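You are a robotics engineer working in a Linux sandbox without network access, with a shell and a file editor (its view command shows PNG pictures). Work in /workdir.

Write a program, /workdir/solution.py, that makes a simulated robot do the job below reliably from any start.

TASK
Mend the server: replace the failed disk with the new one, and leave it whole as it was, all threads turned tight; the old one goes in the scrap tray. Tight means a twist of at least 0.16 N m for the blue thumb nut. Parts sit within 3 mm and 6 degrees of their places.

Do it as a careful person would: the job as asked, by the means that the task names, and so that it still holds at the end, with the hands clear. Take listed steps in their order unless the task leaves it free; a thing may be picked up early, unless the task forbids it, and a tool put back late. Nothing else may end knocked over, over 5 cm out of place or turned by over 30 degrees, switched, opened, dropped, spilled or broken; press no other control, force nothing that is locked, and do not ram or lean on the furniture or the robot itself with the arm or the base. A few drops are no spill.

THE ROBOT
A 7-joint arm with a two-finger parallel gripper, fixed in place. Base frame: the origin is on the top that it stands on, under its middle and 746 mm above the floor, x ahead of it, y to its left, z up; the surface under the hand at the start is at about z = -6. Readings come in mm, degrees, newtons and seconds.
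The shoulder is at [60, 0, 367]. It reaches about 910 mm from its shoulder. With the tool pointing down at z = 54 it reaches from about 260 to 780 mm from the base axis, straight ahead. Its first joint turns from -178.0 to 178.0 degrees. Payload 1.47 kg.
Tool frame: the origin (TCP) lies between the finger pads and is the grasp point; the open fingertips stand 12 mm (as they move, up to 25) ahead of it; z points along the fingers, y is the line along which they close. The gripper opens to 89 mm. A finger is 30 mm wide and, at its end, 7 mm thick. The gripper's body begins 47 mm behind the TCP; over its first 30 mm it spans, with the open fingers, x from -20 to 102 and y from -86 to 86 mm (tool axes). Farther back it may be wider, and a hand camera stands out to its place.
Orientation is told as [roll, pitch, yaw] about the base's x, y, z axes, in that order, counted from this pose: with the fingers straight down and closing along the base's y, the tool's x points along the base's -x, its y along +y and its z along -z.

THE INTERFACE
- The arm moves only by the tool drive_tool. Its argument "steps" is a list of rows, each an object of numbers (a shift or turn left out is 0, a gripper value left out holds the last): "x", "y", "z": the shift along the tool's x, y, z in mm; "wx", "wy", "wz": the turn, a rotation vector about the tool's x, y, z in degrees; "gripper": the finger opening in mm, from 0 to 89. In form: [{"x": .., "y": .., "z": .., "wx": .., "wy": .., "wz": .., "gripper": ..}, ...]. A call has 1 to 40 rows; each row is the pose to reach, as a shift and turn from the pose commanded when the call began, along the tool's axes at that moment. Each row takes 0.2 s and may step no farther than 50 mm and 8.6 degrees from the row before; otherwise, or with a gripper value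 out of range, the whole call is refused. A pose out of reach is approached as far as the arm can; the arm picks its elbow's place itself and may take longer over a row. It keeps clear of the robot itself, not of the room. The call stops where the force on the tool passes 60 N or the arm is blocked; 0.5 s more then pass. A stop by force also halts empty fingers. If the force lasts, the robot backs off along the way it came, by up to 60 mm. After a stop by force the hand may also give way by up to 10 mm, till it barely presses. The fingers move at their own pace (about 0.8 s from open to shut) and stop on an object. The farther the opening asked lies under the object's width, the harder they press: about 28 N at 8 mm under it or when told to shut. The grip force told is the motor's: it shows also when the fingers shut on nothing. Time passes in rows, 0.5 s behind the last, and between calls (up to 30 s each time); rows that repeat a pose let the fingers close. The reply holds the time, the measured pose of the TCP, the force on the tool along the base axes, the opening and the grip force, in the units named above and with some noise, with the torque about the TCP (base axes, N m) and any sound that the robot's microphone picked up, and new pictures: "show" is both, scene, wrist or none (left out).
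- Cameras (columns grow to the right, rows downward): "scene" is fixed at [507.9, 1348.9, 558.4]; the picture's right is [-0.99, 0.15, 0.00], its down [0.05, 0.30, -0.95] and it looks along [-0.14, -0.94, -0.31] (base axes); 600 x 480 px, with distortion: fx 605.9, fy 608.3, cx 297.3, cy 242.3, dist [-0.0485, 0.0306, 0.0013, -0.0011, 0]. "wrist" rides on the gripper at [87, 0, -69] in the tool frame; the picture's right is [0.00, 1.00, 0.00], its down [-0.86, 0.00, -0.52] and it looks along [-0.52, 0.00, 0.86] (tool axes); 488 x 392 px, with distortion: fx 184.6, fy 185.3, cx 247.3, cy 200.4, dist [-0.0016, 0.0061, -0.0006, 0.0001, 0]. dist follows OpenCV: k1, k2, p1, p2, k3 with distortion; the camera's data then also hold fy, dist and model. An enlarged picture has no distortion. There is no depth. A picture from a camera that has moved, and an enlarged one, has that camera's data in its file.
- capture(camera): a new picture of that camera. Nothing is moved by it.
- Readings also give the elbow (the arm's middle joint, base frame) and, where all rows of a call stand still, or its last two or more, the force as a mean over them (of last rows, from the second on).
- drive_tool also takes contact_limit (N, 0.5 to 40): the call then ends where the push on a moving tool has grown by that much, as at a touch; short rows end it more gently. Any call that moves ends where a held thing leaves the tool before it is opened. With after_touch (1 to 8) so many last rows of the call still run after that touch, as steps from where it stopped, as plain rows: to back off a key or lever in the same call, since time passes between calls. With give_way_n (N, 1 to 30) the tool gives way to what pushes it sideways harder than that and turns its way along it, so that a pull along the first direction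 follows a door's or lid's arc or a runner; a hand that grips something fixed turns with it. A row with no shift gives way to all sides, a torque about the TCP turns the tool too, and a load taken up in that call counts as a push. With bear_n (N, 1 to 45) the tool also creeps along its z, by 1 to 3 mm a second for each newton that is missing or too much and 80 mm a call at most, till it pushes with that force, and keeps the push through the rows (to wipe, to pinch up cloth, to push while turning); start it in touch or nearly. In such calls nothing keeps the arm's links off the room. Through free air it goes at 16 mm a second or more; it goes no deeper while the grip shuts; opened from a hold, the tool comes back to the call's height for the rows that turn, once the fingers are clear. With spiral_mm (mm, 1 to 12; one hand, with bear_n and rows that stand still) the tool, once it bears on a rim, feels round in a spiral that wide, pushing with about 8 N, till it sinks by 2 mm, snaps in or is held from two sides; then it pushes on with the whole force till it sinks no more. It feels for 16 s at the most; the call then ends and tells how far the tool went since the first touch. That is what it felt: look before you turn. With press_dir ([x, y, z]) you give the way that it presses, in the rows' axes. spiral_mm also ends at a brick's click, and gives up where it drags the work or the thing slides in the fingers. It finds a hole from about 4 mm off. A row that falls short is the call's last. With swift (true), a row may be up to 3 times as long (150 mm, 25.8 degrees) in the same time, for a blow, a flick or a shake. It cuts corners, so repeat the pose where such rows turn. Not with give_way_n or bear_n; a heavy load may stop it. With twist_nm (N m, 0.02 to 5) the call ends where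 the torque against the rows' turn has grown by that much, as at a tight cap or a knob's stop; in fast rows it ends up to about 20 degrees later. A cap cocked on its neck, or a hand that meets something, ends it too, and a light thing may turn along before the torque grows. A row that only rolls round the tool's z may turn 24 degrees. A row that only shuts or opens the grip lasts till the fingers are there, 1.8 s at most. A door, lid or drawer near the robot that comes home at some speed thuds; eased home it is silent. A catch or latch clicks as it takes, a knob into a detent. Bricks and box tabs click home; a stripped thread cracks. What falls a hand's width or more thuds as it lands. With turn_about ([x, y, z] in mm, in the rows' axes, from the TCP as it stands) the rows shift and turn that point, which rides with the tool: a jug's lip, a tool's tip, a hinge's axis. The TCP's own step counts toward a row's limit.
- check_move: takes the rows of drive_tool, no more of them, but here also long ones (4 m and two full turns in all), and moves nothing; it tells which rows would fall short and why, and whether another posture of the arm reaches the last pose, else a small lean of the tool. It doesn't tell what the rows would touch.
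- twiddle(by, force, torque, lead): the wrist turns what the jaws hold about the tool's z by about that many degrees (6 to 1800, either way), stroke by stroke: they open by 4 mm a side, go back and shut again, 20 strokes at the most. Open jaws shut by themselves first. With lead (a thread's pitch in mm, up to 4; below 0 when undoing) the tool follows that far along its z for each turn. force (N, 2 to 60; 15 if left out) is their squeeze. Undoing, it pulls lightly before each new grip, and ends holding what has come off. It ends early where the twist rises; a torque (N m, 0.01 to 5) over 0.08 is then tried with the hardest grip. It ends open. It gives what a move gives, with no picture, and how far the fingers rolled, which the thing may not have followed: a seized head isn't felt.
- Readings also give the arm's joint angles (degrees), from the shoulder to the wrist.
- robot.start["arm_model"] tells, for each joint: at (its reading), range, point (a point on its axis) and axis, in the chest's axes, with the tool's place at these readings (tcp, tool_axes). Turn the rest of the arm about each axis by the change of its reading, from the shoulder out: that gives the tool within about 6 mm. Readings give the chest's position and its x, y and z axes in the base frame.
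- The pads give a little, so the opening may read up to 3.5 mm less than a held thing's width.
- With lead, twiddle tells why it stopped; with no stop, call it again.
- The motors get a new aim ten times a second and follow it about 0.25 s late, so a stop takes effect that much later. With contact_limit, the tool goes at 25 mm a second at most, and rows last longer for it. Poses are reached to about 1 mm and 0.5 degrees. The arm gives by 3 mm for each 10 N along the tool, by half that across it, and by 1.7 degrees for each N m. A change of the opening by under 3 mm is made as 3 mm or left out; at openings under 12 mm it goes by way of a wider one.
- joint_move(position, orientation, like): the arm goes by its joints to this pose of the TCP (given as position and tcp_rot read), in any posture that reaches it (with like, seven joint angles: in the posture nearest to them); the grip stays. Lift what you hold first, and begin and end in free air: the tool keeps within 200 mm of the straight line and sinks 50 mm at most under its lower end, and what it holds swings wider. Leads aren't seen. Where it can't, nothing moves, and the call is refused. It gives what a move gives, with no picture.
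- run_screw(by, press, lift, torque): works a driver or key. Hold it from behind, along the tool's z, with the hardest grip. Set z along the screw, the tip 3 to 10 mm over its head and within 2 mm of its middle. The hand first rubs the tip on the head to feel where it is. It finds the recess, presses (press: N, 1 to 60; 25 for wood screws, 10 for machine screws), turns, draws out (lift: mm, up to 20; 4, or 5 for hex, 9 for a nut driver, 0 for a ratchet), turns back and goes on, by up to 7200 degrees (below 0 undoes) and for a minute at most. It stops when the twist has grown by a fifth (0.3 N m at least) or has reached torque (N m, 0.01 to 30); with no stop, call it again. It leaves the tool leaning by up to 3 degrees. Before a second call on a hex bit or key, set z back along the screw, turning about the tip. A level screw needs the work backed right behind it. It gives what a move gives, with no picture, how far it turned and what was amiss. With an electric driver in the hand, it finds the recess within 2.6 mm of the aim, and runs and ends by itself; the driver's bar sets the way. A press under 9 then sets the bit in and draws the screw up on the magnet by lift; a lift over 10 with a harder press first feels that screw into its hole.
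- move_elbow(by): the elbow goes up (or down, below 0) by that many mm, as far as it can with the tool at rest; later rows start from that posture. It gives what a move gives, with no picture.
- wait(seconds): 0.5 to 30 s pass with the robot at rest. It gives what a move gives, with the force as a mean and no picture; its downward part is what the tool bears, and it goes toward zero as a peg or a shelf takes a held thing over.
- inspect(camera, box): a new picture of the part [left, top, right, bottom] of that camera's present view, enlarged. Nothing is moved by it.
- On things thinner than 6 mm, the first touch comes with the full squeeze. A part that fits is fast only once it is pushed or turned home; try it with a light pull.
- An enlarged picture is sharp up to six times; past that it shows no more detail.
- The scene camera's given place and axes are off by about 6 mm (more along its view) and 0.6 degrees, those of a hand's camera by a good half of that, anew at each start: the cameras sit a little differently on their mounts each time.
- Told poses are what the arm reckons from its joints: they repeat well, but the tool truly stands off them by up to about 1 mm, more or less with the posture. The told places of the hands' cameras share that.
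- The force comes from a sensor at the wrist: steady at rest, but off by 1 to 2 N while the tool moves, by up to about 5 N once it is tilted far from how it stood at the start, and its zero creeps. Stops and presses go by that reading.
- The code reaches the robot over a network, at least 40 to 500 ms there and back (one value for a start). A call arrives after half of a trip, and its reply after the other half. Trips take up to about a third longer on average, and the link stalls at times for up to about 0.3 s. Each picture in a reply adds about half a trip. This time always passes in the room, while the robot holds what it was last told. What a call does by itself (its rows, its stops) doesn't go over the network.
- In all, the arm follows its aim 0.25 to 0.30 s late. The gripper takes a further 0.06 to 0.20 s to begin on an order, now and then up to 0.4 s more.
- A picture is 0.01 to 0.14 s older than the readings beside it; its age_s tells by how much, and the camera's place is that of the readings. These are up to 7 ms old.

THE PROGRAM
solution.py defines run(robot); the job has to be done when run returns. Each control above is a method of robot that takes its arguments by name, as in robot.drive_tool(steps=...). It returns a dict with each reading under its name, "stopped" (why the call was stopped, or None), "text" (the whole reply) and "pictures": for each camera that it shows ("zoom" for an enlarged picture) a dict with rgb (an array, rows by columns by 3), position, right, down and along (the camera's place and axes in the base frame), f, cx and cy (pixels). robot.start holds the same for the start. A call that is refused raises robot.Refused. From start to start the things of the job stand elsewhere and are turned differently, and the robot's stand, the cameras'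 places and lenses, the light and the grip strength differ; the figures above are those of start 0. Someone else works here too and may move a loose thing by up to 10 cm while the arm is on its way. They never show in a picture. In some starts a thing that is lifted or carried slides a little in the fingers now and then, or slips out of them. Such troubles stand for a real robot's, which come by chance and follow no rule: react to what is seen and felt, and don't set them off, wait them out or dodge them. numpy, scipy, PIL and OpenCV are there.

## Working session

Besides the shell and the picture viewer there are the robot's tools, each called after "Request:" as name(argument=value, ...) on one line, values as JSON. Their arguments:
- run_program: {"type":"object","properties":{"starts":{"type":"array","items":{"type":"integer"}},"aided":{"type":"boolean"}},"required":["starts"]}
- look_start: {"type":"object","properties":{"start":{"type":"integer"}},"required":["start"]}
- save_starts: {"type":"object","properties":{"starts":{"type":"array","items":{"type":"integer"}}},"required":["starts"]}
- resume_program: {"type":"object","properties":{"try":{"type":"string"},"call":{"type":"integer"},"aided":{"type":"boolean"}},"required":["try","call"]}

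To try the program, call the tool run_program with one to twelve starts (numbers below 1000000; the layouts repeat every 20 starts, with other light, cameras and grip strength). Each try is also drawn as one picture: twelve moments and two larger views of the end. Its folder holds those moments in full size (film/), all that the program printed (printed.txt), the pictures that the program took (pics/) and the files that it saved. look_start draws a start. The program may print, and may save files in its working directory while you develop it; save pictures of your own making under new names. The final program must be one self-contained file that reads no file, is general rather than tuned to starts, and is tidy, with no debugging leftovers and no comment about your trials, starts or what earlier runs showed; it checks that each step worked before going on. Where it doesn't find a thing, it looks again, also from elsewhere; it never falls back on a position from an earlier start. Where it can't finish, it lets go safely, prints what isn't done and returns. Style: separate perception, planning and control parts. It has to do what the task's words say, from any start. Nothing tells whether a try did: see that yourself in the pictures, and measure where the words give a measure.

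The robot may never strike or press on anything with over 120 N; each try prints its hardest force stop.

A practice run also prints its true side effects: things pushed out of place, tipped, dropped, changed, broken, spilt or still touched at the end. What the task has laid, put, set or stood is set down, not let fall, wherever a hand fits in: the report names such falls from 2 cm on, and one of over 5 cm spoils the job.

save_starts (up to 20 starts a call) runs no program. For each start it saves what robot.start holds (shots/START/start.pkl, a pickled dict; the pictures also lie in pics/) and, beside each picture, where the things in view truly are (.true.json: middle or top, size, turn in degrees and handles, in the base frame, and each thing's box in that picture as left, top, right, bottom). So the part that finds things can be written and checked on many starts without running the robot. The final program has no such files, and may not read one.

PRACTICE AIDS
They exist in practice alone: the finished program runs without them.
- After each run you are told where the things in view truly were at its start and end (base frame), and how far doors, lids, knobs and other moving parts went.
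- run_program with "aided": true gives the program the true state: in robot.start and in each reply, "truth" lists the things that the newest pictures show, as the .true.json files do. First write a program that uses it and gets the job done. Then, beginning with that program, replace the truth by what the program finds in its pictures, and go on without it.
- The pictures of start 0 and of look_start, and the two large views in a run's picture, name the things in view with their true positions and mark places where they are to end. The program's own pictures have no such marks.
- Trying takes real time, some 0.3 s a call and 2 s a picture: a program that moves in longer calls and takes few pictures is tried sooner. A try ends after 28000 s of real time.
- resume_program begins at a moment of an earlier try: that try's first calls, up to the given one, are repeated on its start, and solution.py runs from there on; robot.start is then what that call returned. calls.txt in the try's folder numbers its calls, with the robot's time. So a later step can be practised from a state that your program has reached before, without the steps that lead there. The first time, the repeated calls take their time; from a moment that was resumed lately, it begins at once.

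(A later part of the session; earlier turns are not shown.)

```bash
cd /workdir; sed -n 1,400p src/50_job.py
```

```text
PITCH, THREAD_TURNS = 1.0, 6.0
TIGHT, SNUG, AMPLE = 0.16, 0.18, 0.26        # N m: what a nut needs, what ends a fast stroke, and what is aimed at
SERVER_HEIGHT, HEADROOM = 165.0, 23.0


class Job:
    """The steps of the repair.  Each looks before it acts and checks what it did."""

    def __init__(self, robot):
        self.robot = robot
        self.arm = Arm(robot)
        self.cameras = Cameras(robot, self.arm)
        self.server = Thing('server', case_shape())
        self.mat = Thing('mat', mat_shape())
        self.tray = Thing('scrap tray', tray_shape())
        self.stand = Thing('stand of the new disk', stand_shape())
        self.nuts = [Thing(f'{which} thumb nut', nut_shape(), nut_grips(), pose(x, 0, NUT_SEAT), entry=12, pull=6)
                     for which, x in zip(('first', 'second'), STUDS)]
        self.hood = Thing('hood', hood_shape(), hood_grips(), pose(z=HOOD_SEAT), entry=14)
        self.fan = Thing('fan deck', fan_shape(), fan_grips(), pose(z=FAN_SEAT), entry=28)
        self.bar = Thing('clamp bar', bar_shape(), bar_grips(), pose(z=BAR_SEAT), entry=38)
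        self.old = Thing('failed disk', failed_disk_shape(), disk_grips(), entry=70, pull=40)
        self.new = Thing('new disk', disk_shape('deep green', (0, 1, 0)), disk_grips(), entry=70, pull=40)
        self.good = [Thing('good disk', disk_shape('grey'), seat=pose(x, 0, DISK_SEAT)) for x in SLOTS]
        self.covers, self.disks = [self.hood, self.fan, self.bar], [self.old, self.new]
        self.fixtures = []                   # (shape, pose) of whatever else stands on the bench
        self.no_parking = []                 # (shape, pose) of spaces to set nothing down in
        self.held, self.hold = None, None    # the part in the hand, and its pose in the tool's frame
        self.in_work = self.grip = self.origin = None        # the part last taken, how, and where from

    # ---- What is where ----

    def parts(self):
        return self.covers + self.disks + self.nuts + self.good

    def things(self):
        """All things whose place is known."""
        everything = [self.server, self.tray, self.stand] + self.parts()
        return [thing for thing in everything if thing.place is not None and not thing.lost]

    def level(self):
        """The height of the mat's top."""
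        known = [thing.place[2, 3] for thing in (self.mat, self.server) if thing.place is not None]
        return known[0] if known else 0.0

    def ground(self, point):
        """The height of the mat, or of the bench beside it, under a point."""
        beside = abs(carry(inverse(self.mat.place), point)) > self.mat.shape.bounds()[1]
        return self.level() - MAT_HEIGHT * beside[:2].any()

    def seat_of(self, part):
        return self.server.place @ part.seat

    def is_over(self, part, thing, margin=7):
        """Whether a part's middle is within a thing's outline, grown by a margin."""
        return (abs(carry(inverse(thing.place), part.middle())) < thing.shape.bounds()[1] + margin)[:2].all()

    def in_tray(self, part):
        return self.is_over(part, self.tray, -15) and undersides([(part.shape, part.place)])[0] < self.level() + 10

    def is_seated(self, part):
        """Whether a part is in its seat, or a nut on its thread."""
        if part.seat is None:
            return False
        miss = inverse(self.seat_of(part)) @ part.place
        rise, turn = (PITCH * THREAD_TURNS, 0) if part in self.nuts else (0, wrap(heading(miss), 180))
        return np.hypot(*miss[:2, 3]) < 2.5 and -2.5 < miss[2, 3] < rise + 2.5 and max(lean(miss), abs(turn)) < 4

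    def note(self, thing, place):
        """A thing is here; the server's mounted parts have gone along with it."""
        if not thing.shape.period and abs(lean(place) - 90) < 80:      # of a round thing, keep y level
            place = place @ pose(rz=bearing(place[2]))
        thing.place, thing.lost = place, False
        for part in self.parts() if thing is self.server else ():
            if part.mounted:
                part.place = place @ part.seat

    def looks_of(self, thing):
        """The shape that a thing is known by, and where on it that sits: the closed server by its hood."""
        closed = thing is self.server and self.hood.mounted
        return (self.hood.shape, self.hood.seat) if closed else (thing.shape, np.eye(4))

    def view_of(self, shape, places, margin):
        """A picture of the space around a shape's edges, at these places."""
        if self.held:
            self.held.place = self.arm.tool @ self.hold
        points = np.vstack([carry(place, shape.edges[:, :3]) + (x, y, 0)
                            for place, x, y in product(places, (-margin, margin), (-margin, margin))])
        screens = [(thing.shape, thing.place) for thing in self.things()]
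        if not shape.period:                 # keep a nut from being taken for its twin
            screens += [(nut.shape, nut.place @ np.diag([1.7, 1.7, 1.7, 1])) for nut in self.nuts if not nut.lost]
        return self.cameras.wrist(points, screens)

    def sight(self, thing, guesses=None, slack=None, radius=8, turn=6):
        """Look for a thing near its place or near guesses, from where the hand is.  True if found."""
        shape, shift = self.looks_of(thing)
        guesses = [guess @ shift for guess in guesses or [thing.place]]
        slack = slack or (RESTING if lean(guesses[0]) < 1 else TUMBLED)
        fit = locate_among(self.view_of(shape, guesses, max(radius, 8)), shape, guesses, slack, radius, turn)
        if fit.support >= FOUND:
            self.note(thing, fit.pose @ inverse(shift))
        return fit.support >= FOUND

    def sight_mounted(self, part):
        """Look for a part in its seat, or for a nut along its stud."""
        seat = self.seat_of(part)
        if part in self.nuts:
            return self.sight(part, [seat @ pose(z=rise) for rise in (0, 2, 4, 6)], ON_STUD, radius=0)
        return self.sight(part, [seat])

    def look_down_on(self, thing):
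        """Bring the hand over a thing."""
        self.goes_well(self.straighten)
        top = extent(*thing.shape.bounds(), thing.place)[1][2]
        point = within_reach(thing.middle(), self.mat.place, 285, 670)
        tool = tool_over(pose(*point[:2]), top + 85, heading(self.server.place))
        self.travel(self.overhead(tool), thing.grips[0].opening if thing.grips and not self.held else None)

    def find(self, thing):
        """Go over a thing and measure its place; look further if it has been moved."""
        if thing.mounted:
            self.find(self.server)
            if thing is self.hood or self.sight_mounted(thing):
                return
        for _ in range(3):
            if not thing.lost:
                self.look_down_on(thing)
                if self.sight(thing):
                    return
            self.hunt(thing)
            if lean(thing.place) > 1:
                return
        raise Trouble(f'the {thing.name} cannot be made out')

    def haunts(self, thing):
        """Where a lost thing may be, likeliest first: points, and how far around them."""
        shape, shift = self.looks_of(thing)
        last, top = carry(thing.place @ shift, shape.middle()), carry(self.server.place, (0, 0, NUT_SEAT))
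        if thing in self.parts() and np.hypot(*(last - top)[:2]) < 130 and last[2] > top[2] - 100:
            yield top, 60
        below = np.r_[last[:2], self.level() + shift[2, 3] + 20]
        yield below, 220
        for turn in range(0, 360, 90):
            yield below + carry(pose(rz=heading(self.server.place) + turn), (300, 0, 0)), 220

    def look_round(self, thing, point, radius, last):
        """The best fit of a thing near a point, to pictures from three sides."""
        shape, shift = self.looks_of(thing)
        middle, views = shape.middle(), []
        for tool in stations(point, self.ceiling(DOWNWARD) + 10, self.mat.place):
            self.goes_well(self.travel, tool, None if self.held else 89)
            views.append(self.view_of(shape, [pose(*point, rz=turn) @ pose(*-middle) for turn in (0, 90)], radius + 20))
        places = scatter(shape, last, point, radius, self.level() + shift[2, 3], tumbles=thing in self.parts())
        return locate_anywhere(views, shape, last, places)

    def hunt(self, thing):
        """Search for a thing that is not where it was: in its seat, near by, and then all round."""
        shape, shift = self.looks_of(thing)
        thing.lost, thing.mounted = True, False
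        if thing.seat is not None and self.is_over(thing, self.server):
            self.look_down_on(self.server)
            if self.sight_mounted(thing) and self.is_seated(thing):
                thing.mounted = True
                return
            thing.lost = True
        for point, radius in self.haunts(thing):
            fit = self.look_round(thing, point, radius, thing.place @ shift)
            if fit.support >= LIKELY:
                fit = self.look_round(thing, carry(fit.pose, shape.middle()), 20, fit.pose)
                if fit.support >= CONFIRMED:
                    self.note(thing, (upright(fit.pose) if lean(fit.pose) < 2 else fit.pose) @ inverse(shift))
                    thing.mounted = self.is_seated(thing)
                    return self.straighten()
        raise Trouble(f'the {thing.name} is not to be seen')

    # ---- Getting to know the bench ----

    def vantage_points(self):
        """Where to look for the server: where the scene camera suggests, then all round."""
        for guess in spot_server(self.cameras.scene())[:2]:
            yield guess[:3, 3]
        for turn in (0, 25, -25):
            yield from_polar(400, polar(self.robot.start['position'])[1] + turn, 0)

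    def find_server(self):
        """Find the closed server, and learn from its hood how the hand camera sits."""
        for point in self.vantage_points():
            self.travel(lookout(point, 340, polar(point)[1]), opening=89)
            for guess in spot_server(self.cameras.wrist())[:2]:
                fit = locate_hood(self.view_of(self.hood.shape, [guess @ self.hood.seat], 25), guess)
                if fit.support >= FOUND:
                    return self.calibrate_on(fit.pose)
        raise Trouble('the server is not to be seen')

    def calibrate_on(self, hood):
        views, places = [], []
        away = azimuth(hood)
        for camera, tilt, height in ((away - 95, 20, 185), (away - 5, 0, 160), (away + 85, 0, 160),
                                     (outward(hood), 30, 230)):
            self.travel(tool_over(upright(hood), height, camera) @ pose(ry=tilt))
            views.append(self.view_of(self.hood.shape, [hood], 18))
            fit = locate_hood(views[-1], upright(hood) @ inverse(self.hood.seat))
            if fit.support < FOUND:
                raise Trouble('the hood was lost from sight')
            places.append(fit.pose)
        mount, hood, left = calibrate(views, self.hood.shape, places)
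        if left > 0.6:
            raise Trouble('the views of the hood disagree')
        self.cameras.mount = mount
        top = carry(hood, (0, 0, NUT_SEAT - HOOD_SEAT))
        self.note(self.server, pose(*top, rz=outward(hood)) @ pose(z=-NUT_SEAT))

    def survey(self):
        """Find the mat, the scrap tray and the new disk."""
        server = self.server.place
        for turn in (0, 60, -60):
            self.travel(lookout(carry(server, (-70, 0, 0)), 314, heading(server) + turn), opening=89)
            view = self.view_of(self.mat.shape, [server], 120)
            for thing, radius, turning in ((self.mat, 120, 6), (self.tray, 360, 40), (self.new, 300, 6)):
                if thing.place is None:
                    fit = locate(view, thing.shape, server, RESTING, radius, turning)
                    if fit.support >= 0.5:
                        thing.place = pose(*fit.pose[:2, 3], server[2, 3], rz=heading(fit.pose))
            if all(thing.place is not None for thing in (self.mat, self.tray, self.new)):
                mat = self.mat.place = self.mat.place @ pose(rz=180 * (inverse(self.mat.place)[1, 3] > 0))
                litter = [(x, y, 10, 10, 0, 100) for x, y, _ in APRON[clutter(view, carry(mat, APRON))]]
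                self.fixtures = [backdrop(mat), (block_shape(*litter), mat)]
                self.stand.place = self.new.place
                return
        raise Trouble('the mat, the scrap tray or the new disk is not to be seen')

    # ---- Handling ----

    def ceiling(self, tool):
        """The TCP's height at which the hand, turned like this, and its load pass over everything."""
        bodies = [(hand_shape(36), tool)] + ([(self.held.shape, tool @ self.hold)] if self.held else [])
        tops = [extent(*thing.shape.bounds(), thing.place)[1][2] for thing in self.things() if thing is not self.held]
        unseen = self.level() + SERVER_HEIGHT + DISK_HEIGHT * any(part.lost for part in self.parts())
        return max(tops + [unseen]) + HEADROOM + tool[2, 3] - undersides(bodies).min()

    def overhead(self, tool):
        """A tool pose, raised into free air."""
        return raised(tool, max(self.ceiling(tool) - tool[2, 3], 0))

    def travel(self, target, opening=None):
        """Go to a pose by way of free air, and feel the way down to it."""
        arm, here = self.arm, self.arm.aim
        height = max(map(self.ceiling, [here] + arm.route([target], 100)))
        if np.hypot(*(target - here)[:2, 3]) < 10 and np.linalg.norm(offset(here, target)[3:]) < 10:
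            height = min(height, here[2, 3])
        elif here[2, 3] < height - 3:
            arm.move(drawn_in(raised(here, height - here[2, 3])), step=30)
        descent = height - target[2, 3] if height > target[2, 3] + 3 else 0
        above = drawn_in(raised(target, descent))
        if abs(offset(arm.aim, above)).max() > 1 or abs((opening or arm.opening) - arm.opening) > 3:
            arm.move(above, step=30 if self.held else 45, opening=opening)
        if descent and arm.twisted(by=90):
            arm.move(drawn_in(raised(above, 70)))
            self.goes_well(arm.untwist, arm.aim)
            arm.move(above)
        if descent and arm.feel(target, 8):
            raise Trouble('something is in the way of the hand')

    def straighten(self):
        """Give the arm its natural posture again, in free air and with an empty hand."""
        arm = self.arm
        if arm.twisted(by=30) and not self.held:
            place = arm.aim if self.server.place is None else self.server.place
            height = max(self.ceiling(DOWNWARD) + 70, arm.aim[2, 3])
            tool = drawn_in(tool_over(pose(*place[:2, 3]), height, azimuth(place)))
            self.goes_well(arm.move, drawn_in(raised(arm.aim, height - arm.aim[2, 3])), tool)
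            if arm.tool[2, 3] > height - 80:
                arm.untwist(tool)

    def obstacles(self, *without):
        return [(thing.shape, thing.place) for thing in self.things() if thing not in without] + self.fixtures

    def gets_to(self, *tools):
        """Whether the arm can come down to some tool poses, and rise from them with a load."""
        near = tools[0] @ pose(z=-STAND_OFF)
        high = drawn_in(raised(self.overhead(tools[-1]), 70))
        return self.arm.reaches(drawn_in(self.overhead(near)), near, *tools, high)

    def drawbacks(self, part, grip):
        """How much speaks against a grip: failures, a strained arm, the mat's rim between the fingers."""
        tool = part.place @ grip.tool
        tips = carry(tool, [(0, side * (grip.opening / 2 + 3), fingertip(grip.width)) for side in (-1, 1)])
        astride = self.ground(tips[0]) != self.ground(tips[1]) and tips[:, 2].min() < self.level() + 3
        return part.failures(grip) + int(leeway(tool)[0] < 0) + int(astride)

    def choose_grip(self, part, without=()):
        """The best grip that there is room for on a part, or would be without some others."""
        middle, obstacles = part.middle(), [] if part.mounted else self.obstacles(part, *without)
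        grips = grip_choices(part, part.place, self.ground(middle), polar(middle)[1], obstacles)
        for grip in sorted(grips, key=lambda grip: self.drawbacks(part, grip)):
            if (grip.plain or not part.mounted) and self.gets_to(part.place @ grip.tool):
                return grip
        return None

    def choose_push(self, part, without=()):
        """The same for a way to push a part that lies on the bench."""
        ways = pushes(part, self.ground(part.middle()), self.mat.place, self.obstacles(part, *without))
        for tool, shift in () if self.is_over(part, self.server, -4) else ways:
            if self.gets_to(tool, pose(*shift) @ tool):
                return tool, shift
        return None

    def make_room(self, part):
        """Move aside the fewest loose parts that keep the hand from a part, or else push it clear."""
        loose = [other for other in self.nuts + self.covers
                 if other is not part and not other.mounted and self.choose_grip(other)]
        around = block_shape((0, 0, 380, 260, 0, 200)), pose(*part.middle()[:2], rz=heading(self.mat.place))
        choose = next((choose for choose in (self.choose_grip, self.choose_push) if choose(part, loose)), None)
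        if not choose:
            raise Trouble(f'there is no way to grip the {part.name}')
        for others in (others for count in range(len(loose) + 1) for others in combinations(loose, count)):
            way = choose(part, others)
            if way:
                for other in others:
                    self.pick_up(other)
                    self.park(around)
                return None if others else self.push_along(part, *way)

    def push_along(self, part, tool, shift):
        """Push a part over the bench with the shut fingers."""
        arm = self.arm
        part.pushed_toward.append(round(bearing(shift)))
        self.travel(tool @ pose(z=-STAND_OFF), opening=1)
        if arm.feel(tool, 4, step=3):
            raise Trouble(f'the fingers met something beside the {part.name}')
        arm.feel(pose(*shift) @ tool, 7)
        part.place = pose(*(arm.tool - tool)[:2, 3] - 10 * unit(shift)[:2]) @ part.place
        arm.move(pose(*-4 * unit(shift)) @ arm.aim)
        arm.feel(arm.aim @ pose(z=-STAND_OFF), 10)

    def stays(self, part, within):
        """Look again whether a part is still where it was just seen, and keep the grip aimed at it."""
        middle, tool = part.middle(), part.place @ self.grip.tool
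        if not self.sight(part):
            return False
        self.grip = min(part.grips, key=lambda grip: abs(offset(tool, part.place @ grip.tool)).sum())
        return np.linalg.norm(part.middle() - middle) < within

    def reach_for(self, part, camera=None):
        """Put the open fingers round a part, after a last look from close by.  A nut can be
        gripped with the camera toward a given heading."""
        arm = self.arm
        for _ in range(6):
            self.find(part)
            if camera is None:
                grip = self.choose_grip(part)
            elif not self.is_seated(part):
                raise Trouble(f'the {part.name} is not on its stud')
            else:
                part.place = part.place @ pose(rz=camera - heading(part.place))
                grip = next(grip for grip in part.grips if grip.plain)
            if not grip:
                self.make_room(part)
                continue
            self.grip = grip
            self.travel(part.place @ self.grip.tool @ pose(z=-STAND_OFF), self.grip.opening)
            if not self.stays(part, 6):
                continue
            if not arm.feel(part.place @ self.grip.tool @ pose(z=-STAND_OFF / 2), 6):
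                arm.trim()
                if not self.stays(part, 2):
                    continue
                tool = part.place @ self.grip.tool
                if not arm.feel(tool, 5, step=3) or offset(arm.tool, tool)[2] < (2 if part.mounted else 5):
                    return
            part.failed_grips.append(self.grip)
            raise Trouble(f'the fingers met something on their way to the {part.name}')
        raise Trouble(f'the {part.name} does not stay in its place')

    def grasp(self, part):
        """Shut the fingers on a part and lift it."""
        self.arm.shut(self.grip.width)
        self.held, self.hold = part, inverse(self.arm.tool) @ part.place
        self.in_work, self.origin = part, part.place
        self.lift()
        part.failed_grips, part.pushed_toward = [], []

    def lift(self):
        """Draw the held part straight up, out of whatever guides it."""
        part, arm = self.held, self.arm
        part.place = arm.tool @ self.hold
        clear = self.level() + (STUD_TOP + 12 if self.is_over(part, self.server) else 40)
        rise = max(clear - undersides([(part.shape, part.place)]).min(), 20)
        start, mounted, part.mounted = arm.aim, part.mounted, False
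        if arm.feel(raised(start, 10), part.pull, step=2.5) or arm.feel(raised(start, rise), 10):
            arm.move(start, step=5)
            self.let_go()
            part.mounted = mounted
            part.failed_grips.append(self.grip)
            raise Trouble(f'the {part.name} is stuck')
        self.check_hold()

    def check_hold(self):
        """See that the part is still in the hand, and how it sits there now."""
        part = self.held
```

```bash
cd /workdir; sed -n 401,790p src/50_job.py
```

```text
        self.arm.check_width(self.grip.width)
        view = self.view_of(part.shape, [self.arm.tool @ self.hold], 9)
        tool = self.cameras.tool_of(view)
        fit = locate_held(view, part.shape, tool @ self.hold, tool)
        if fit.support < 0.55:
            raise Trouble(f'the {part.name} cannot be made out in the hand')
        part.place, self.hold = fit.pose, inverse(tool) @ fit.pose

    def pick_up(self, part):
        """Take a part in a plain grip.  One that allows none is first set down in a better way."""
        for _ in range(5):
            if self.held is not part:
                self.reach_for(part)
                self.grasp(part)
            if self.grip.plain:
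                return
            self.park()
        raise Trouble(f'the {part.name} cannot be turned upright')

    def tool_for(self, place):
        """The tool's pose that brings the held part to a place."""
        return place @ inverse(self.hold)

    def height_over(self, place):
        """How far the held part is over a place."""
        return (self.arm.tool @ self.hold - place)[2, 3]

    def let_go(self):
        """Open the fingers and draw them back, clear of the part."""
        arm, part, self.held = self.arm, self.held, None
        part.place = arm.tool @ self.hold
        arm.open(self.grip.opening)
        arm.feel(arm.aim @ pose(z=-STAND_OFF / 2), 8)
        arm.move(raised(arm.aim @ pose(z=-STAND_OFF / 2), 10))

    def free_spot(self, *spared):
        others = [(thing.shape.hull(), thing.place) for thing in self.things() if thing is not self.held]
        obstacles = [*others, *self.fixtures, *self.no_parking, *spared]
        return parking_place(self.held, self.grip, heading(self.server.place), self.mat.place, obstacles)

    def park(self, *spared):
        """Set the held part down on a free spot, as nearly upright as its grip allows."""
        arm, part, spot = self.arm, self.held, self.free_spot(*spared)
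        self.travel(self.overhead(self.tool_for(spot)))
        blocked = arm.feel(self.tool_for(raised(spot, 45)), 8)
        if not blocked:
            self.check_hold()
        if blocked or arm.feel(self.tool_for(raised(spot, 5)), 5):
            self.no_parking.append((part.shape.hull(), spot))
            raise Trouble(f'something is in the way of the {part.name}')
        if not arm.feel(self.tool_for(raised(spot, -10)), 4, step=1.5):
            raise Trouble(f'the {part.name} did not meet the mat')
        self.let_go()
        part.place = settled(part.shape, spot, self.ground(spot[:3, 3]))
        if not self.sight(part):
            self.find(part)

    def put_away(self):
        """Set the held part down by touch alone: a disk where it came from, else on a free spot."""
        tool = self.tool_for(self.origin if self.held in self.disks else self.free_spot())
        self.travel(self.overhead(tool))
        self.arm.feel(raised(tool, -10), 4, step=3)
        self.let_go()

    def lower_into(self, seat, rest=0.0):
        """Lower the held part onto its studs or into its slot, till it rests this far over its seat."""
        part, arm = self.held, self.arm
        seat = seat @ pose(rz=-heading(self.grip.tool))
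        clear = self.level() + STUD_TOP + 15 - seat[2, 3]
        self.travel(self.tool_for(seat @ pose(z=clear)))
        self.check_hold()
        arm.move(self.tool_for(seat @ pose(z=clear - 8)))
        for x, y in [(0, 0)] * 3 + [(1.3, 0), (-1.3, 0), (0, 1.3), (0, -1.3)]:
            if arm.feel(self.tool_for(seat @ pose(x, y, part.entry + 4)), 6):
                raise Trouble(f'the {part.name} met something over its seat')
            arm.trim()
            if self.sink(seat @ pose(x, y), max(part.entry - 5, rest + 2), step=1.2) \
                    and self.sink(seat, rest + 6, step=3) and self.sink(seat, rest + 2.5, step=1.5, beyond=8):
                if self.height_over(seat) < rest - 4:
                    raise Trouble(f'the {part.name} did not meet its seat')
                return
            arm.feel(arm.aim @ pose(z=self.height_over(seat) - part.entry - 8), 8)
            self.check_hold()
        raise Trouble(f'the {part.name} does not go down to its seat')

    def sink(self, seat, height, step, beyond=0.0):
        """Lower the held part to a height over a seat, and wiggle it past what catches it.  True
        if it got there.  It may go on beyond that height until it touches."""
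        for _ in range(3):
            target = self.tool_for(seat @ pose(z=height - beyond))
            if self.height_over(seat) < height or not self.arm.feel(target, 5, step):
                return True
            caught = self.height_over(seat)
            if caught >= height:
                self.arm.wiggle(1.5, 4)
            if self.height_over(seat) > caught - 1.5:
                break
        return self.height_over(seat) < height

    def check_seated(self, part):
        """See that a part sits in its place."""
        if part is not self.hood:
            self.find(self.server)
        part.mounted = self.sight_mounted(part) and self.is_seated(part)
        if not part.mounted:
            raise Trouble(f'the {part.name} does not sit in its place')

    def take_off(self, part):
        if self.held or part.lost or self.is_over(part, self.server):
            self.pick_up(part)
            self.park()

    def put_back(self, part):
        if not part.mounted:
            self.find(self.server)
            self.pick_up(part)
            self.lower_into(self.seat_of(part))
            self.let_go()
        self.check_seated(part)

    # ---- The thumb nuts ----

    def roll_back(self, nut, grip, angle):
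        """Let go of a nut, roll back above the hood's handle, and come down to a new grip."""
        arm = self.arm
        rise = max(0.0, 38 - offset(self.seat_of(nut), arm.aim)[2])
        rows = [{'gripper': self.grip.opening}, {'z': -rise}] + arm.roll_rows(angle, 24, depth=-rise)
        x, y, z = offset(arm.aim, grip)[:3].tolist()
        arm.send(rows + [{'x': x, 'y': y, 'z': -rise, 'wz': angle}, {'x': x, 'y': y, 'z': z, 'wz': angle}])
        arm.aim = grip
        arm.trim(0.7)

    def turns_undone(self, nut):
        return offset(self.seat_of(nut), nut.place)[2] / PITCH

    def undo(self, nut):
        """Take a nut off its stud and set it aside."""
        if nut.mounted:
            self.run_up(nut)
            self.grasp(nut)
        self.take_off(nut)

    def run_up(self, nut):
        """Turn a nut, stroke by stroke, until it follows a light pull."""
        arm = self.arm
        first, last = stroke_ends(self.seat_of(nut), self.server.place)
        stroke = (last - first) / 360
        self.reach_for(nut, first)
        turns = self.turns_undone(nut)
        seat = nut.place @ pose(z=-PITCH * turns)
        while turns < 2 * THREAD_TURNS:
            arm.send([{'gripper': self.grip.width - 12}] + arm.roll_rows(first - last, 24, -PITCH * stroke))
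            arm.check_width(self.grip.width)
            turns += stroke
            nut.place = seat @ pose(z=PITCH * min(turns, THREAD_TURNS), rz=last - first)
            if turns > THREAD_TURNS + 0.2 and not arm.feel(arm.aim @ pose(z=-4), 3.5, step=0.5):
                nut.place = nut.place @ pose(z=4)
                return
            self.roll_back(nut, tool_over(nut.place, self.grip.tool[2, 3], first), last - first)
        raise Trouble(f'the {nut.name} does not come off')

    def find_stud(self, nut):
        """The nut's seat, measured on its stud."""
        self.find(self.server)
        shape, seat = stud_shape(), self.seat_of(nut)
        foot = seat @ pose(z=-NUT_SEAT)
        self.travel(tool_over(seat, 70, outward(seat)) @ pose(-25))
        view = self.view_of(shape, [foot], 12)
        view.screens = []
        fit = locate(view, shape, foot, (2, 2, 0.05, 0.01, 0.01, 0.01), 3)
        if fit.support < 0.55:
            raise Trouble(f'the stud of the {nut.name} cannot be made out')
        return fit.pose @ pose(z=NUT_SEAT, rz=outward(seat) - heading(fit.pose))

    def screw_on(self, nut):
        if not nut.mounted:
            seat = self.find_stud(nut)
            self.pick_up(nut)
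            self.lower_into(seat, rest=4.5)
            self.let_go()
            self.check_seated(nut)
        tight = self.run_down(nut)
        self.arm.open(self.grip.opening)
        self.check_seated(nut)
        if self.turns_undone(nut) > 2:
            self.undo(nut)
            raise Trouble(f'the {nut.name} did not go down its thread')
        if not tight:
            raise Trouble(f'the {nut.name} does not get tight')

    def run_down(self, nut):
        """Turn a nut down, stroke by stroke.  True once it is tight."""
        arm = self.arm
        first, last = stroke_ends(self.seat_of(nut), self.server.place)
        self.reach_for(nut, last)
        turns = self.turns_undone(nut)
        seat = nut.place @ pose(z=-PITCH * turns)
        snug = turns < 1
        while turns > -THREAD_TURNS / 2:
            if not snug:
                arm.shut(self.grip.width)
                snug = arm.send(arm.roll_rows(last - first, 12, PITCH * (last - first) / 360), twist_nm=SNUG)
            elif self.tighten():
                return True
            else:
                snug = False
            turned = wrap(last - heading(arm.aim) - 120) + 120
            turns -= turned / 360
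            self.roll_back(nut, tool_over(seat, self.grip.tool[2, 3] + PITCH * max(turns, 0), last), -turned)
        return False

    def tighten(self):
        """Turn a snug nut on in small steps.  True once it has taken ample twist three times, or
        steadily more than is needed while the pads slip on it."""
        arm, idle, twists = self.arm, [], []
        for _ in range(3):
            arm.rest(0.5)
            idle.append(arm.twist())
        arm.shut(self.grip.width)
        for _ in range(14):
            arm.send([{'wz': 6}])
            twists.append(arm.twist() - np.mean(idle))
            if sum(twist >= AMPLE for twist in twists) == 3:
                return True
        return np.median(twists[-7:]) >= 1.3 * TIGHT

    # ---- The disks ----

    def find_failed_disk(self):
        """Tell the failed disk by its cap, from one side after another."""
        self.find(self.server)
        server = self.server.place
        for turn in (0, 60, -60):
            self.travel(self.overhead(tool_over(server, STUD_TOP + 84, heading(server) + turn)))
            slots = failed_slots(self.view_of(self.server.shape, [server], 5), server)
            if len(slots) == 1:
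                self.old.seat = self.new.seat = self.good.pop(SLOTS.index(slots[0])).seat
                self.old.mounted = True
                return self.note(self.server, server)
        raise Trouble('no single disk is marked as failed')

    def is_scrapped(self):
        """Look whether the failed disk lies in the tray."""
        self.find(self.tray)
        if self.held or self.old.mounted:
            return False
        seen = self.sight(self.old, lying_disk(self.tray.place), LOOSE, 20, 20) or self.sight(self.old)
        return seen and self.in_tray(self.old)

    def scrap(self):
        """Pull the failed disk and lay it flat in the tray."""
        arm = self.arm
        if self.is_scrapped():
            return
        if self.old.mounted:                 # the new disk will have to face the same way
            self.reach_for(self.old)
            self.new.grips = disk_grips(plain=[round(heading(self.grip.tool)) % 360])
            self.grasp(self.old)
        self.pick_up(self.old)
        for last_tilt, side in product((8, 20, 30), (-1, 1) if np.hypot(*self.tray.place[:2, 3]) > 500 else (1, -1)):
            path = tipping_path(self.tray.place, self.hold, side, last_tilt)
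            if arm.reaches(raised(path[0], 190), path[0], path[len(path) // 2], path[-1]):
                break
        else:
            raise Trouble('the scrap tray is out of reach')
        self.travel(raised(path[0], 120))
        self.check_hold()
        if not self.sight(self.tray):
            raise Trouble('the scrap tray has been moved')
        path = tipping_path(self.tray.place, self.hold, side, last_tilt)
        arm.move(raised(path[0], 60), step=20)
        if arm.feel(raised(path[0], 6), 5) or not arm.feel(raised(path[0], -10), 2.5, step=1.5):
            raise Trouble("the failed disk did not meet the tray's floor")
        if arm.follow(path[3:], contact_limit=18):
            raise Trouble('the failed disk does not lie back')
        self.held = self.in_work = None
        arm.open(76)
        arm.feel(raised(arm.aim, 40), 6)
        self.old.place = lying_disk(self.tray.place)[0]
        if not self.is_scrapped():
            print('The failed disk was laid in the tray, but cannot be made out there.')

    def fit_new_disk(self):
        self.find(self.server)
        self.pick_up(self.new)
        self.arm.sound = ''
        self.lower_into(self.seat_of(self.new), rest=1)
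        self.let_go()
        self.check_seated(self.new)
        if 'snap' not in self.arm.sound:
            self.press_home(self.new)
        if 'snap' not in self.arm.sound:
            self.new.mounted = False
            raise Trouble('the new disk does not snap home')

    def press_home(self, disk):
        """Press on a disk's cap with the shut fingers."""
        arm, tool = self.arm, tool_over(upright(disk.place), DISK_HEIGHT + fingertip(0), outward(disk.place))
        self.travel(raised(tool, STAND_OFF + 10), opening=1)
        arm.trim()
        if arm.feel(raised(tool, 5), 5) or not arm.feel(raised(tool, -8), 4, step=1.5):
            raise Trouble(f'the fingers did not meet the cap of the {disk.name}')
        arm.press(46)
        arm.feel(raised(tool, STAND_OFF), 10)

    # ---- The whole job ----

    def notice_loss(self):
        """A part that has left the fingers is lost, unless it fell back to where it lay."""
        part = self.held
        if part and not self.arm.holds(self.grip.width):
            self.held, place = None, self.arm.tool @ self.hold
            part.place, part.lost = self.origin, False
            if self.is_over(part, self.server) or np.hypot(*(place - self.origin)[:2, 3]) > 10:
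                part.place, part.lost = place, True

    def recover(self):
        """After a trouble, get the hand into free air and the part in work to where it is safe."""
        arm, part = self.arm, self.in_work
        arm.rest(1)
        self.notice_loss()
        if not self.held:
            arm.open(min(arm.opening + 8, 89))
            self.goes_well(arm.feel, arm.aim @ pose(z=-30), 10)
        elif not self.goes_well(self.lift) and self.held:
            self.put_away()
        if part and not part.mounted:
            self.retrieve(part)

    def retrieve(self, part):
        """Take up a part that has got away, and set it down upright; a disk stays in the hand."""
        if not self.held:
            self.find(part)
            part.mounted = self.is_seated(part)
        if not (part.mounted and part in self.nuts):
            self.pick_up(part)
            if part not in self.disks:
                self.park()

    def attempt(self, step, *arguments):
        """Do a step, and try again after a trouble.  True once it is done."""
        self.in_work = None
        for _ in range(5):
            self.goes_well(self.straighten)
            if self.goes_well(step, *arguments):
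                return True
            if not any(self.goes_well(self.recover) for _ in range(2)):
                self.notice_loss()
        return False

    def goes_well(self, step, *arguments):
        try:
            step(*arguments)
        except (Trouble, self.robot.Refused) as trouble:
            print(f'Trouble: {trouble}.')
            return False
        return True

    def withdraw(self):
        """Set down what is still in the hand, and lift the hand clear."""
        if self.held:
            self.put_away()
        self.arm.move(drawn_in(raised(self.overhead(self.arm.aim), 50)))

    def steps(self):
        return ([('find the server', self.find_server), ('look over the bench', self.survey)]
                + [(f'undo the {nut.name}', self.undo, nut) for nut in self.nuts]
                + [(f'take off the {part.name}', self.take_off, part) for part in self.covers]
                + [('find the failed disk', self.find_failed_disk), ('scrap the failed disk', self.scrap),
                   ('fit the new disk', self.fit_new_disk)]
                + [(f'put back the {part.name}', self.put_back, part) for part in self.covers[::-1]]
                + [(f'tighten the {nut.name}', self.screw_on, nut) for nut in self.nuts[::-1]])


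def run(robot):
    job = Job(robot)
    steps = job.steps()
    while steps and job.attempt(*steps[0][1:]):
        steps.pop(0)
    job.goes_well(job.withdraw)
    print('Not done: ' + '; '.join(step[0] for step in steps) + '.' if steps else 'The server is mended.')
```

```bash
cd /workdir; cat src/20_perception.py
```

```text
# ======================================================================================
# Perception: pictures in, poses out
# ======================================================================================

# Middle hue, how far the hue may be off, and least saturation.
COLOURS = {'blue': (210, 28, 0.3), 'yellow': (44, 22, 0.5), 'red': (0, 26, 0.36),
           'green': (135, 50, 0.14), 'deep green': (130, 35, 0.32)}

# How far a thing may be from where it is expected: shifts and turns in its own axes.
RESTING = (6, 6, 0.3, 0.1, 0.1, 6)
LOOSE = (6, 6, 5, 3, 3, 6)
TUMBLED = (3, 3, 3, 1, 1, 1)
UNKNOWN = (9, 9, 9, 9, 9, 9)
ON_STUD = (0.3, 0.3, 3, 0.3, 0.3, 0.1)
GRIPPED = (2, 0.5, 2, 0.3, 2, 0.5)
GRIPPED_ROUND = (1, 0.5, 0.7, 0.3, 1, 0.1)

LIKELY = 0.45                                # the support of a fit that is worth a closer look
CONFIRMED = 0.62                             # the least support that is believed from several sides
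FOUND = 0.68                                 # the same from one side
PLAIN = 0.88                                 # the support that leaves no doubt

Fit = namedtuple('Fit', 'pose support')      # support: share of the edges that were found
Match = namedtuple('Match', 'points normals pixels weights scale')


def colour_mask(rgb, colour):
    """Which of these pixels have the named colour."""
    if colour.startswith('not '):
        return ~colour_mask(rgb, colour[4:])
    hsv = cv2.cvtColor(np.asarray(rgb, np.float32).reshape(1, -1, 3) / 255, cv2.COLOR_RGB2HSV)
    hue, saturation, value = np.moveaxis(hsv.reshape(np.shape(rgb)), -1, 0)
    if colour in ('grey', 'black'):
        return ((saturation < 0.38) | (value < 0.1)) & ((value < 0.33) | (colour == 'grey'))
    middle, spread, least = COLOURS[colour]
    return (abs(wrap(hue - middle)) < spread) & (saturation > least) & (value > 0.07)


class View:
    """A picture with its camera; `screens` are the (shape, pose) of what may be in the way."""

    def __init__(self, picture, mount=np.eye(4), screens=()):
        self.rgb = cv2.GaussianBlur(np.asarray(picture['rgb'], np.float32), (0, 0), 0.9)
        self.focal = picture['f']
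        self.centre = np.array([picture['cx'], picture['cy']]) - 0.5
        self.told = pose(*picture['position'])
        axes = np.array([picture['right'], picture['down'], picture['along']]).T
        self.told[:3, :3] = Rotation.from_matrix(axes).as_matrix()
        self.camera = self.told @ mount
        self.screens = list(screens)

    def pixels(self, local):
        """Where points given in the camera's frame show."""
        return self.centre + self.focal * local[..., :2] / np.maximum(local[..., 2:], 1.0)

    def project(self, points):
        return self.pixels(carry(inverse(self.camera), points))

    def on_level(self, pixels, z):
        """The points at this height that show at these pixels."""
        flat = (np.atleast_2d(pixels) - self.centre) / self.focal
        rays = np.c_[flat, np.ones(len(flat))] @ self.camera[:3, :3].T
        eye = self.camera[:3, 3]
        return eye + rays * (z - eye[2]) / np.minimum(rays[:, 2:], -1e-3)

    def holds(self, pixels):
        return ((pixels > 2) & (pixels < np.array(self.rgb.shape[1::-1]) - 3)).all(-1)

    def sample(self, pixels, image=None):
        """The picture's values (or those of an image like it) at a table of pixels."""
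        pixels = np.asarray(pixels, np.float32)
        border = cv2.BORDER_REPLICATE if image is None else cv2.BORDER_CONSTANT
        return cv2.remap(self.rgb if image is None else image, pixels, None, cv2.INTER_LINEAR,
                         borderMode=border)

    def shows(self, shape, place, points):
        """Which points of a shape are in the picture and not hidden."""
        eye, world = self.camera[:3, 3], carry(place, points)
        seen = self.holds(self.project(world)) & ~shape.hides(points, carry(inverse(place), eye), -0.15)
        lifted = world + 3 * unit(eye - world)       # clear of whatever the thing lies on
        for other, where in self.screens:
            if other is not shape:
                back = inverse(where)
                seen &= ~other.hides(carry(back, lifted), carry(back, eye), 0.8)
        return seen

    def grain(self, blur):
        """The way that edges run at each pixel, as cosine and sine of twice their angle."""
        across, down = (cv2.Sobel(self.rgb, -1, *order) / (8 * (self.rgb.mean(2, keepdims=True) + 40))
                        for order in ((1, 0), (0, 1)))
        power = (across ** 2 + down ** 2).sum(2, keepdims=True)
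        field = np.dstack([(across ** 2 - down ** 2).sum(2), (2 * across * down).sum(2)])
        field = cv2.GaussianBlur(field / (power + 0.03 ** 2), (0, 0), blur) * max(1.0, blur / 1.5)
        return field / np.maximum(1, np.linalg.norm(field, axis=2, keepdims=True))

    def visible_edges(self, shape, place):
        edges = shape.edges_from(carry(inverse(place), self.camera[:3, 3]))
        return edges[self.shows(shape, place, edges[:, :3])]

    def trace(self, edges, place):
        """Pixels, inward normals and pixels per mm of a shape's edges."""
        frame = inverse(self.camera) @ place
        local = carry(frame, edges[:, :3])
        pixels = self.pixels(local)
        along = unit(self.pixels(carry(frame, edges[:, :3] + 0.1 * edges[:, 3:6])) - pixels)
        inward = self.pixels(carry(frame, edges[:, :3] + 0.1 * edges[:, 6:9])) - pixels
        normals = along[:, ::-1] * (1, -1)
        normals[(normals * inward).sum(1) < 0] *= -1
        return pixels, normals, self.focal / np.maximum(local[:, 2], 1.0)


def match_edges(view, edges, place, reach):
    """For each edge point, the likeliest edge in the picture within about `reach` mm across it."""
    pixels, normals, scale = view.trace(edges, place)
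    span = np.maximum(reach * scale, 1.5)
    steps = np.arange(-int(span.max()) - 3, int(span.max()) + 4)
    line = pixels[:, None] + steps[:, None] * normals[:, None]
    aside = (normals[:, ::-1] * (1, -1))[:, None]
    profile = np.mean([view.sample(line + k * aside) for k in (-1.5, 0, 1.5)], axis=0)
    slope = np.gradient(profile, axis=1) / (profile.mean((1, 2), keepdims=True) + 40)
    change = edges[:, None, 9:]
    strength = np.where(change.any(2), (slope * change).sum(2), np.linalg.norm(slope, axis=2)).clip(0)
    left, middle, right = strength[:, :-2], strength[:, 1:-1], strength[:, 2:]
    at = steps[1:-1] + (0.5 * (right - left) / np.maximum(2 * middle - left - right, 1e-9)).clip(-1, 1)
    sharp = np.linalg.norm(slope - cv2.blur(slope, (13, 1)), axis=2)[:, 1:-1] > 0.012    # unlike a shadow's
    clear = ((middle >= left) & (middle > right) & (middle > 0.018) & sharp) * middle / (middle + 0.05)
    merit = clear * (1 - (at / (1.3 * span[:, None])) ** 2).clip(0)
    best = np.arange(len(edges)), merit.argmax(1)
    weights = clear[best] * (merit[best] > 0)
    return Match(edges[:, :3], normals, pixels + at[best][:, None] * normals, weights, scale)


def misfit(view, match, frame):
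    """How far (mm) each edge lies from its match, with the shape at `frame` before the camera."""
    return ((view.pixels(carry(frame, match.points)) - match.pixels) * match.normals).sum(1) / match.scale


def worth(pixels, scale):
    """How much each edge point counts: those that crowd on one spot of a picture share it."""
    cells = pixels // (3 * np.median(scale)) @ (1, 1e4)
    _, which, crowd = np.unique(cells, return_inverse=True, return_counts=True)
    return 1 / crowd[which]


def lacks_mark(view, shape, place):
    """Whether a bright mark of a shape ought to show, and does not."""
    levels = [np.median(view.sample(view.project(carry(place, points))).mean(2), axis=1)
              for points in shape.marks if view.shows(shape, place, np.vstack(points)).all()]
    return any(mark < 1.5 * ground for mark, ground in levels)


def refine(views, shape, guess, slack, reach=2.5):
    """Fit a shape's edges to pictures.  `slack` tells how far the guess may be off, for the
    three shifts and three turns in the shape's own axes."""
    def errors(place):
        return np.concatenate([misfit(view, match, inverse(view.camera) @ place) for view, match in matches])

    place, stiffness = guess, np.diag(1 / np.square([*slack[:5], slack[5] if shape.period else 0.01]))
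    for width in (reach, reach, 0.6 * reach, 1.0, 0.7, 0.6):
        visible = [(view, view.visible_edges(shape, place)) for view in views]
        matches = [(view, match_edges(view, edges, place, width)) for view, edges in visible if len(edges) >= 12]
        if not matches:
            return Fit(guess, 0.0)
        clearness = np.concatenate([match.weights for _, match in matches])
        width = max(width, 1.2 / np.median(matches[0][1].scale))
        for _ in range(3):
            error = errors(place)
            slopes = np.array([errors(place @ step) - error for step in NUDGES]).T / NUDGE
            weights = clearness / (1 + (error / (0.4 * width)) ** 2) * 1500 / len(error)
            pull = slopes.T @ (weights * error) + stiffness @ offset(guess, place)
            place = place @ pose(*-np.linalg.solve(slopes.T * weights @ slopes + stiffness, pull))
    found = (clearness > 0) & (abs(errors(place)) < 0.8 * width)
    support = np.average(found, weights=np.concatenate([worth(match.pixels, match.scale) for _, match in matches]))
    return Fit(place, support * (0.85 if any(lacks_mark(view, shape, place) for view in views) else 1))


NUDGE = 0.01
NUDGES = [pose(*step) for step in NUDGE * np.eye(6)]


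def colour_share(view, shape, place):
    """The share of a shape's visible spots that have their colour."""
    hits = []
    for colour, points in shape.spots:
        points = points[view.shows(shape, place, points)]
        if len(points):
            hits.extend(colour_mask(view.sample(view.project(carry(place, points))[None]), colour)[0])
    return np.mean(hits) if hits else 1.0


def search(view, shape, guess, radius, turn, count=6):
    """The likeliest poses of a shape within this distance and turn of a guess, at its height."""
    low, high = shape.bounds()
    scale = view.focal / np.linalg.norm(carry(guess, (0, 0, high[2])) - view.camera[:3, 3])
    step = max(min(radius / 12, 2.0), 1.2 / scale)
    grain = view.grain(0.7 * step * scale)
    masks = {colour: colour_mask(view.rgb, colour).astype(np.float32) for colour, _ in shape.spots}
    turn = min(turn, shape.period / 2)
    angles = np.linspace(-turn, turn, 1 + 2 * int(np.radians(turn) * max(high[:2]) / (1.5 * step) + 0.5))
    tiles = int(np.ceil(radius / 40))
    centres = (2 * np.arange(tiles) + 1 - tiles) * radius / tiles
    fine = np.arange(-radius / tiles, radius / tiles, step)
    shifts = np.array([(x, y, 0) for x, y in product(fine, fine)])
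    moved = (shifts @ view.camera[:3, :3])[:, None].astype(np.float32)
    ranked = []
    for x, y, angle in product(centres, centres, angles):
        place = pose(*guess[:3, 3] + (x, y, 0), rz=angle) @ pose(*-guess[:3, 3]) @ guess
        frame = inverse(view.camera) @ place
        tint = sum(view.sample(view.pixels(carry(frame, points) + moved), masks[colour]).mean(1)
                   for colour, points in shape.spots) / max(len(shape.spots), 1)
        if tiles > 1 and shape.spots and tint.max() < 0.2:
            continue
        eye = inverse(frame)[:3, 3]
        edges = shape.edges_from(eye)
        edges = edges[~shape.hides(edges[:, :3], eye, -0.15)]
        edges = edges[np.linspace(0, len(edges) - 1, min(len(edges), 110)).astype(int)]
        normals = view.trace(edges, place)[1]
        doubled = np.c_[normals[:, 0] ** 2 - normals[:, 1] ** 2, 2 * normals[:, 0] * normals[:, 1]]
        met = view.sample(view.pixels(carry(frame, edges[:, :3]).astype(np.float32) + moved), grain)
        score = met.reshape(len(shifts), -1) @ doubled.ravel() / len(edges) + 0.4 * tint
        ranked += [(score[k], pose(*shifts[k]) @ place) for k in np.argsort(-score)[:12]]
    chosen = []
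    for _, place in sorted(ranked, key=lambda entry: -entry[0]):
        if all(np.linalg.norm(carry(place, low) - carry(other, low)) > 2.5 * step for other in chosen):
            chosen.append(place)
            if len(chosen) == count:
                break
    return chosen


def best_of(fits):
    return max(fits, key=lambda fit: fit.support)


def unless_beaten(fit, rivals, by):
    return best_of([fit] + [rival for rival in rivals if rival.support > fit.support + by])


def locate(view, shape, guess, slack, radius=8, turn=6):
    """The best fit of a shape near a guess.  The wider the search, the more its colour counts."""
    def fitted(start):
        place, support = refine([view], shape, start, slack)
        return Fit(place, support * min(1.0, (0.4 if radius > 12 else 0.8) + colour_share(view, shape, place)))

    fit = best_of(map(fitted, [guess] + (search(view, shape, guess, radius, turn) if radius else [])))
    return unless_beaten(fit, [fitted(fit.pose @ alias) for alias in shape.aliases], by=0.04 if shape.period else 0.1)


def locate_among(view, shape, guesses, slack, radius, turn):
    """The best fit near any of the guesses; one that lies askew to them has to be clearly better."""
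    fit = best_of(locate(view, shape, guess, slack, radius, turn) for guess in guesses)
    return fit if fit.support >= PLAIN else unless_beaten(fit, [locate(view, shape, fit.pose, LOOSE)], by=0.1)


def likeness(view, shape, places, blur):
    """How well a picture, blurred by so many mm, shows a shape at each of many poses."""
    def spread(points):
        """Rays and pixels of points at each pose, and whether they face the camera."""
        local = turns @ points.T.astype(np.float32) + shifts
        rays = local[:, :2] / np.maximum(local[:, 2:], 1)
        pixels = rays.transpose(0, 2, 1) * np.float32(view.focal) + view.centre.astype(np.float32)
        return rays, pixels, np.array([~shape.hides(points, middle + 400 * way, -0.15) for way in ways])[nearest]

    frames, middle = (inverse(view.camera) @ places).astype(np.float32), shape.middle()
    turns, shifts = frames[:, :3, :3], frames[:, :3, 3:]
    ways = unit(np.array([way for way in product((-3, -1, 0, 1, 3), repeat=3) if 3 in np.abs(way)]))
    nearest = (np.einsum('nij,ni->nj', turns, turns @ middle + shifts[..., 0]) @ ways.T).argmin(1)
    sigma = max(0.7 * blur * view.focal / np.median(abs(shifts[:, 2])), 0.5)

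    count = int(min(len(shape.edges), 60 + 300 / blur ** 2))
    edges = shape.edges[np.linspace(0, len(shape.edges) - 1, count).astype(int)].astype(np.float32)
    rays, pixels, facing = spread(edges[:, :3])
    along = turns @ edges[:, 3:6].T
    across, down = (along[:, :2] - rays * along[:, 2:]).transpose(1, 0, 2)
    length = np.hypot(across, down) + 1e-6
    grain = view.sample(pixels, view.grain(sigma))
    met = (grain[..., 0] * (down ** 2 - across ** 2) - grain[..., 1] * 2 * across * down) / length
    shares = edges[:, 3:6] ** 2
    weights = facing * (shares @ (1 / (shares.mean(0) + 0.05)))      # edges along x, y and z count alike
    score = (met * weights).sum(1) / ((length * weights).sum(1) + count / 2)

    hits, spots = 0, 1
    for colour, points in shape.spots:
        _, pixels, facing = spread(points)
        mask = cv2.GaussianBlur(colour_mask(view.rgb, colour).astype(np.float32), (0, 0), sigma)
        hits, spots = hits + (view.sample(pixels, mask) * facing).sum(1), spots + facing.sum(1)
    return score + 0.4 * hits / spots


def sift(views, shape, places, count=20):
    """The likeliest few poses, found by thinning out many and shaking the rest ever more finely."""
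    def scores(places, blur):
        seen = np.any([view.shows(Shape(), np.eye(4), (places @ middle)[:, :3, 3]) for view in views], axis=0)
        return seen * np.concatenate([sum(likeness(view, shape, some, blur) for view in views)
                                      for some in np.array_split(places, len(places) // 30000 + 1)])

    random, middle, brood = np.random.default_rng(0), pose(*shape.middle()), 12
    score = scores(places, 7)
    for blur, keep in zip(np.geomspace(7, 1, 14), np.geomspace(4800, 120, 14).astype(int)):
        steps = random.normal(0, 0.6 * blur, (keep * brood, 6)) * random.integers(0, 2, (keep * brood, 6))
        steps[::brood] = 0
        places = places[np.argsort(-score)[:keep]].repeat(brood, 0) @ middle @ poses(steps) @ inverse(middle)
        score = scores(places, blur).reshape(keep, brood)
        places, score = places[brood * np.arange(keep) + score.argmax(1)], score.max(1)
    chosen, corners = [], shape.bounds()
    for place in places[np.argsort(-score)]:
        if all(abs(carry(place, corners) - carry(other, corners)).max() > 6 for other in chosen):
            chosen.append(place)
    return chosen[:count]


def locate_anywhere(views, shape, guess, places):
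    """The best fit of a shape to several pictures, out of a guess and a great many other poses."""
    def weighed(start):
        place = refine(views, shape, start, UNKNOWN, 4).pose
        traces = [view.trace(np.vstack([shape.edges[0], view.visible_edges(shape, place)]), place) for view in views]
        counts = [worth(pixels, scale).sum() for pixels, _, scale in traces]
        supports = [refine([view], shape, place, TUMBLED, 1.5).support * min(1, 0.5 + colour_share(view, shape, place))
                    for view in views]
        support = np.average(supports, weights=counts) * min(1, np.mean(counts) / (0.18 * len(shape.edges)))
        return (support - 0.45) * np.sqrt(sum(counts)), Fit(place, support)

    def best(starts):
        return max(map(weighed, starts), key=lambda entry: entry[0])[1]

    place = best([guess] + sift(views, shape, places)).pose
    return best([place] + [place @ alias for alias in shape.aliases])


def calibrate(views, shape, places):
    """How the hand camera truly sits on its mount, from views of one thing that stood still.
    Gives the correction, the thing's pose and the misfit that is left (mm)."""
    matches = [match_edges(view, view.visible_edges(shape, place), place, 0.6)
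               for view, place in zip(views, places)]

    def errors(change):
        mount, place = pose(*change[:6]), places[-1] @ pose(*change[6:])
        return np.concatenate([misfit(view, match, inverse(view.told @ mount) @ place) * np.sqrt(match.weights)
                               for view, match in zip(views, matches)] + [change[:3] / 8, change[3:6]])

    best = least_squares(errors, np.zeros(12))
    return pose(*best.x[:6]), places[-1] @ pose(*best.x[6:]), np.std(best.fun)


def spot_server(view):
    """Poses of the server that pairs of blue nuts over a green mat suggest, likeliest first."""
    count, _, stats, centres = cv2.connectedComponentsWithStats(colour_mask(view.rgb, 'blue').astype(np.uint8))
    eye, height = view.camera[:3, 3], NUT_SEAT + 10
    blobs = []
    for k in range(1, count):
        point = view.on_level(centres[k], height)[0]
        size = np.sqrt(stats[k, cv2.CC_STAT_AREA]) * ((point - eye) @ view.camera[:3, 2]) / view.focal
        if 9 < size < 36:
            blobs.append((point, size))
    around = np.array([(x, y, 0) for x in range(-200, 201, 40) for y in (-100, -70, 70, 100)])
    ranked = []
    for (one, size), (other, other_size) in combinations(blobs, 2):
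        apart = abs(np.linalg.norm(one - other) - (STUDS[1] - STUDS[0]))
        place = pose(*(one + other)[:2] / 2, rz=bearing(one - other))
        if apart < 35 and 300 < np.hypot(*place[:2, 3]) < 760:
            green = colour_mask(view.sample(view.project(carry(place, around))[None]), 'green').mean()
            if green > 0.25:
                ranked.append((apart / 20 + abs(size - other_size) / 8 - 3 * green, place))
    return [place for _, place in sorted(ranked, key=lambda entry: entry[0])]


def locate_hood(view, server):
    """The hood of a roughly known server, while neither its height nor the camera is sure."""
    shape, slack = hood_shape(), (9, 9, 9, 1, 1, 4)
    fit = best_of(locate(view, shape, server @ pose(z=HOOD_SEAT + rise), slack, 16, 5) for rise in range(-20, 21, 8))
    return locate(view, shape, fit.pose, slack)


def locate_held(view, shape, guess, tool):
    """The fit of a shape between the fingers, where it may have slid or swivelled."""
    slack = GRIPPED if shape.period else GRIPPED_ROUND
    fit = refine([view], shape, guess, slack)
    if fit.support >= PLAIN:
        return fit
    pivot, turns = tool @ pose(z=15), (-10, -5, 0, 5, 10) if shape.period else [0]
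    starts = [pivot @ pose(x, 0, z, ry=turn) @ inverse(pivot) @ guess
              for x, z, turn in product((-5, 0, 5), (-3, 0, 3, 6, 9), turns)]
    starts += [guess @ alias for alias in shape.aliases if shape.period]
    best = best_of(refine([view], shape, start, GRIPPED) for start in starts)
    return refine([view], shape, best.pose, GRIPPED) if best.support > fit.support + 0.05 else fit


def clutter(view, points):
    """Which of these points of a plain top are unlike the rest in colour or brightness."""
    rgb = view.sample(view.project(points)[None])[0] + 10
    seen = view.shows(Shape(), np.eye(4), points)
    ratio = np.log(rgb / np.median(rgb[seen] if seen.any() else rgb, axis=0))
    return seen & ((abs(ratio.mean(1)) > 0.8) | (np.ptp(ratio, axis=1) > 0.35))


def failed_slots(view, server):
    """The slots whose disk has a red cap.  Only the tops count: a side takes on its neighbour's colour."""
    tops = [[(x, y, DISK_SEAT + DISK_HEIGHT) for y in (-30, -25, -20, 20, 25, 30)] for x in SLOTS]
    red = colour_mask(view.sample(view.project(carry(server, tops))), 'red')
    return [x for x, share in zip(SLOTS, red.mean(1)) if share > 0.5]
```

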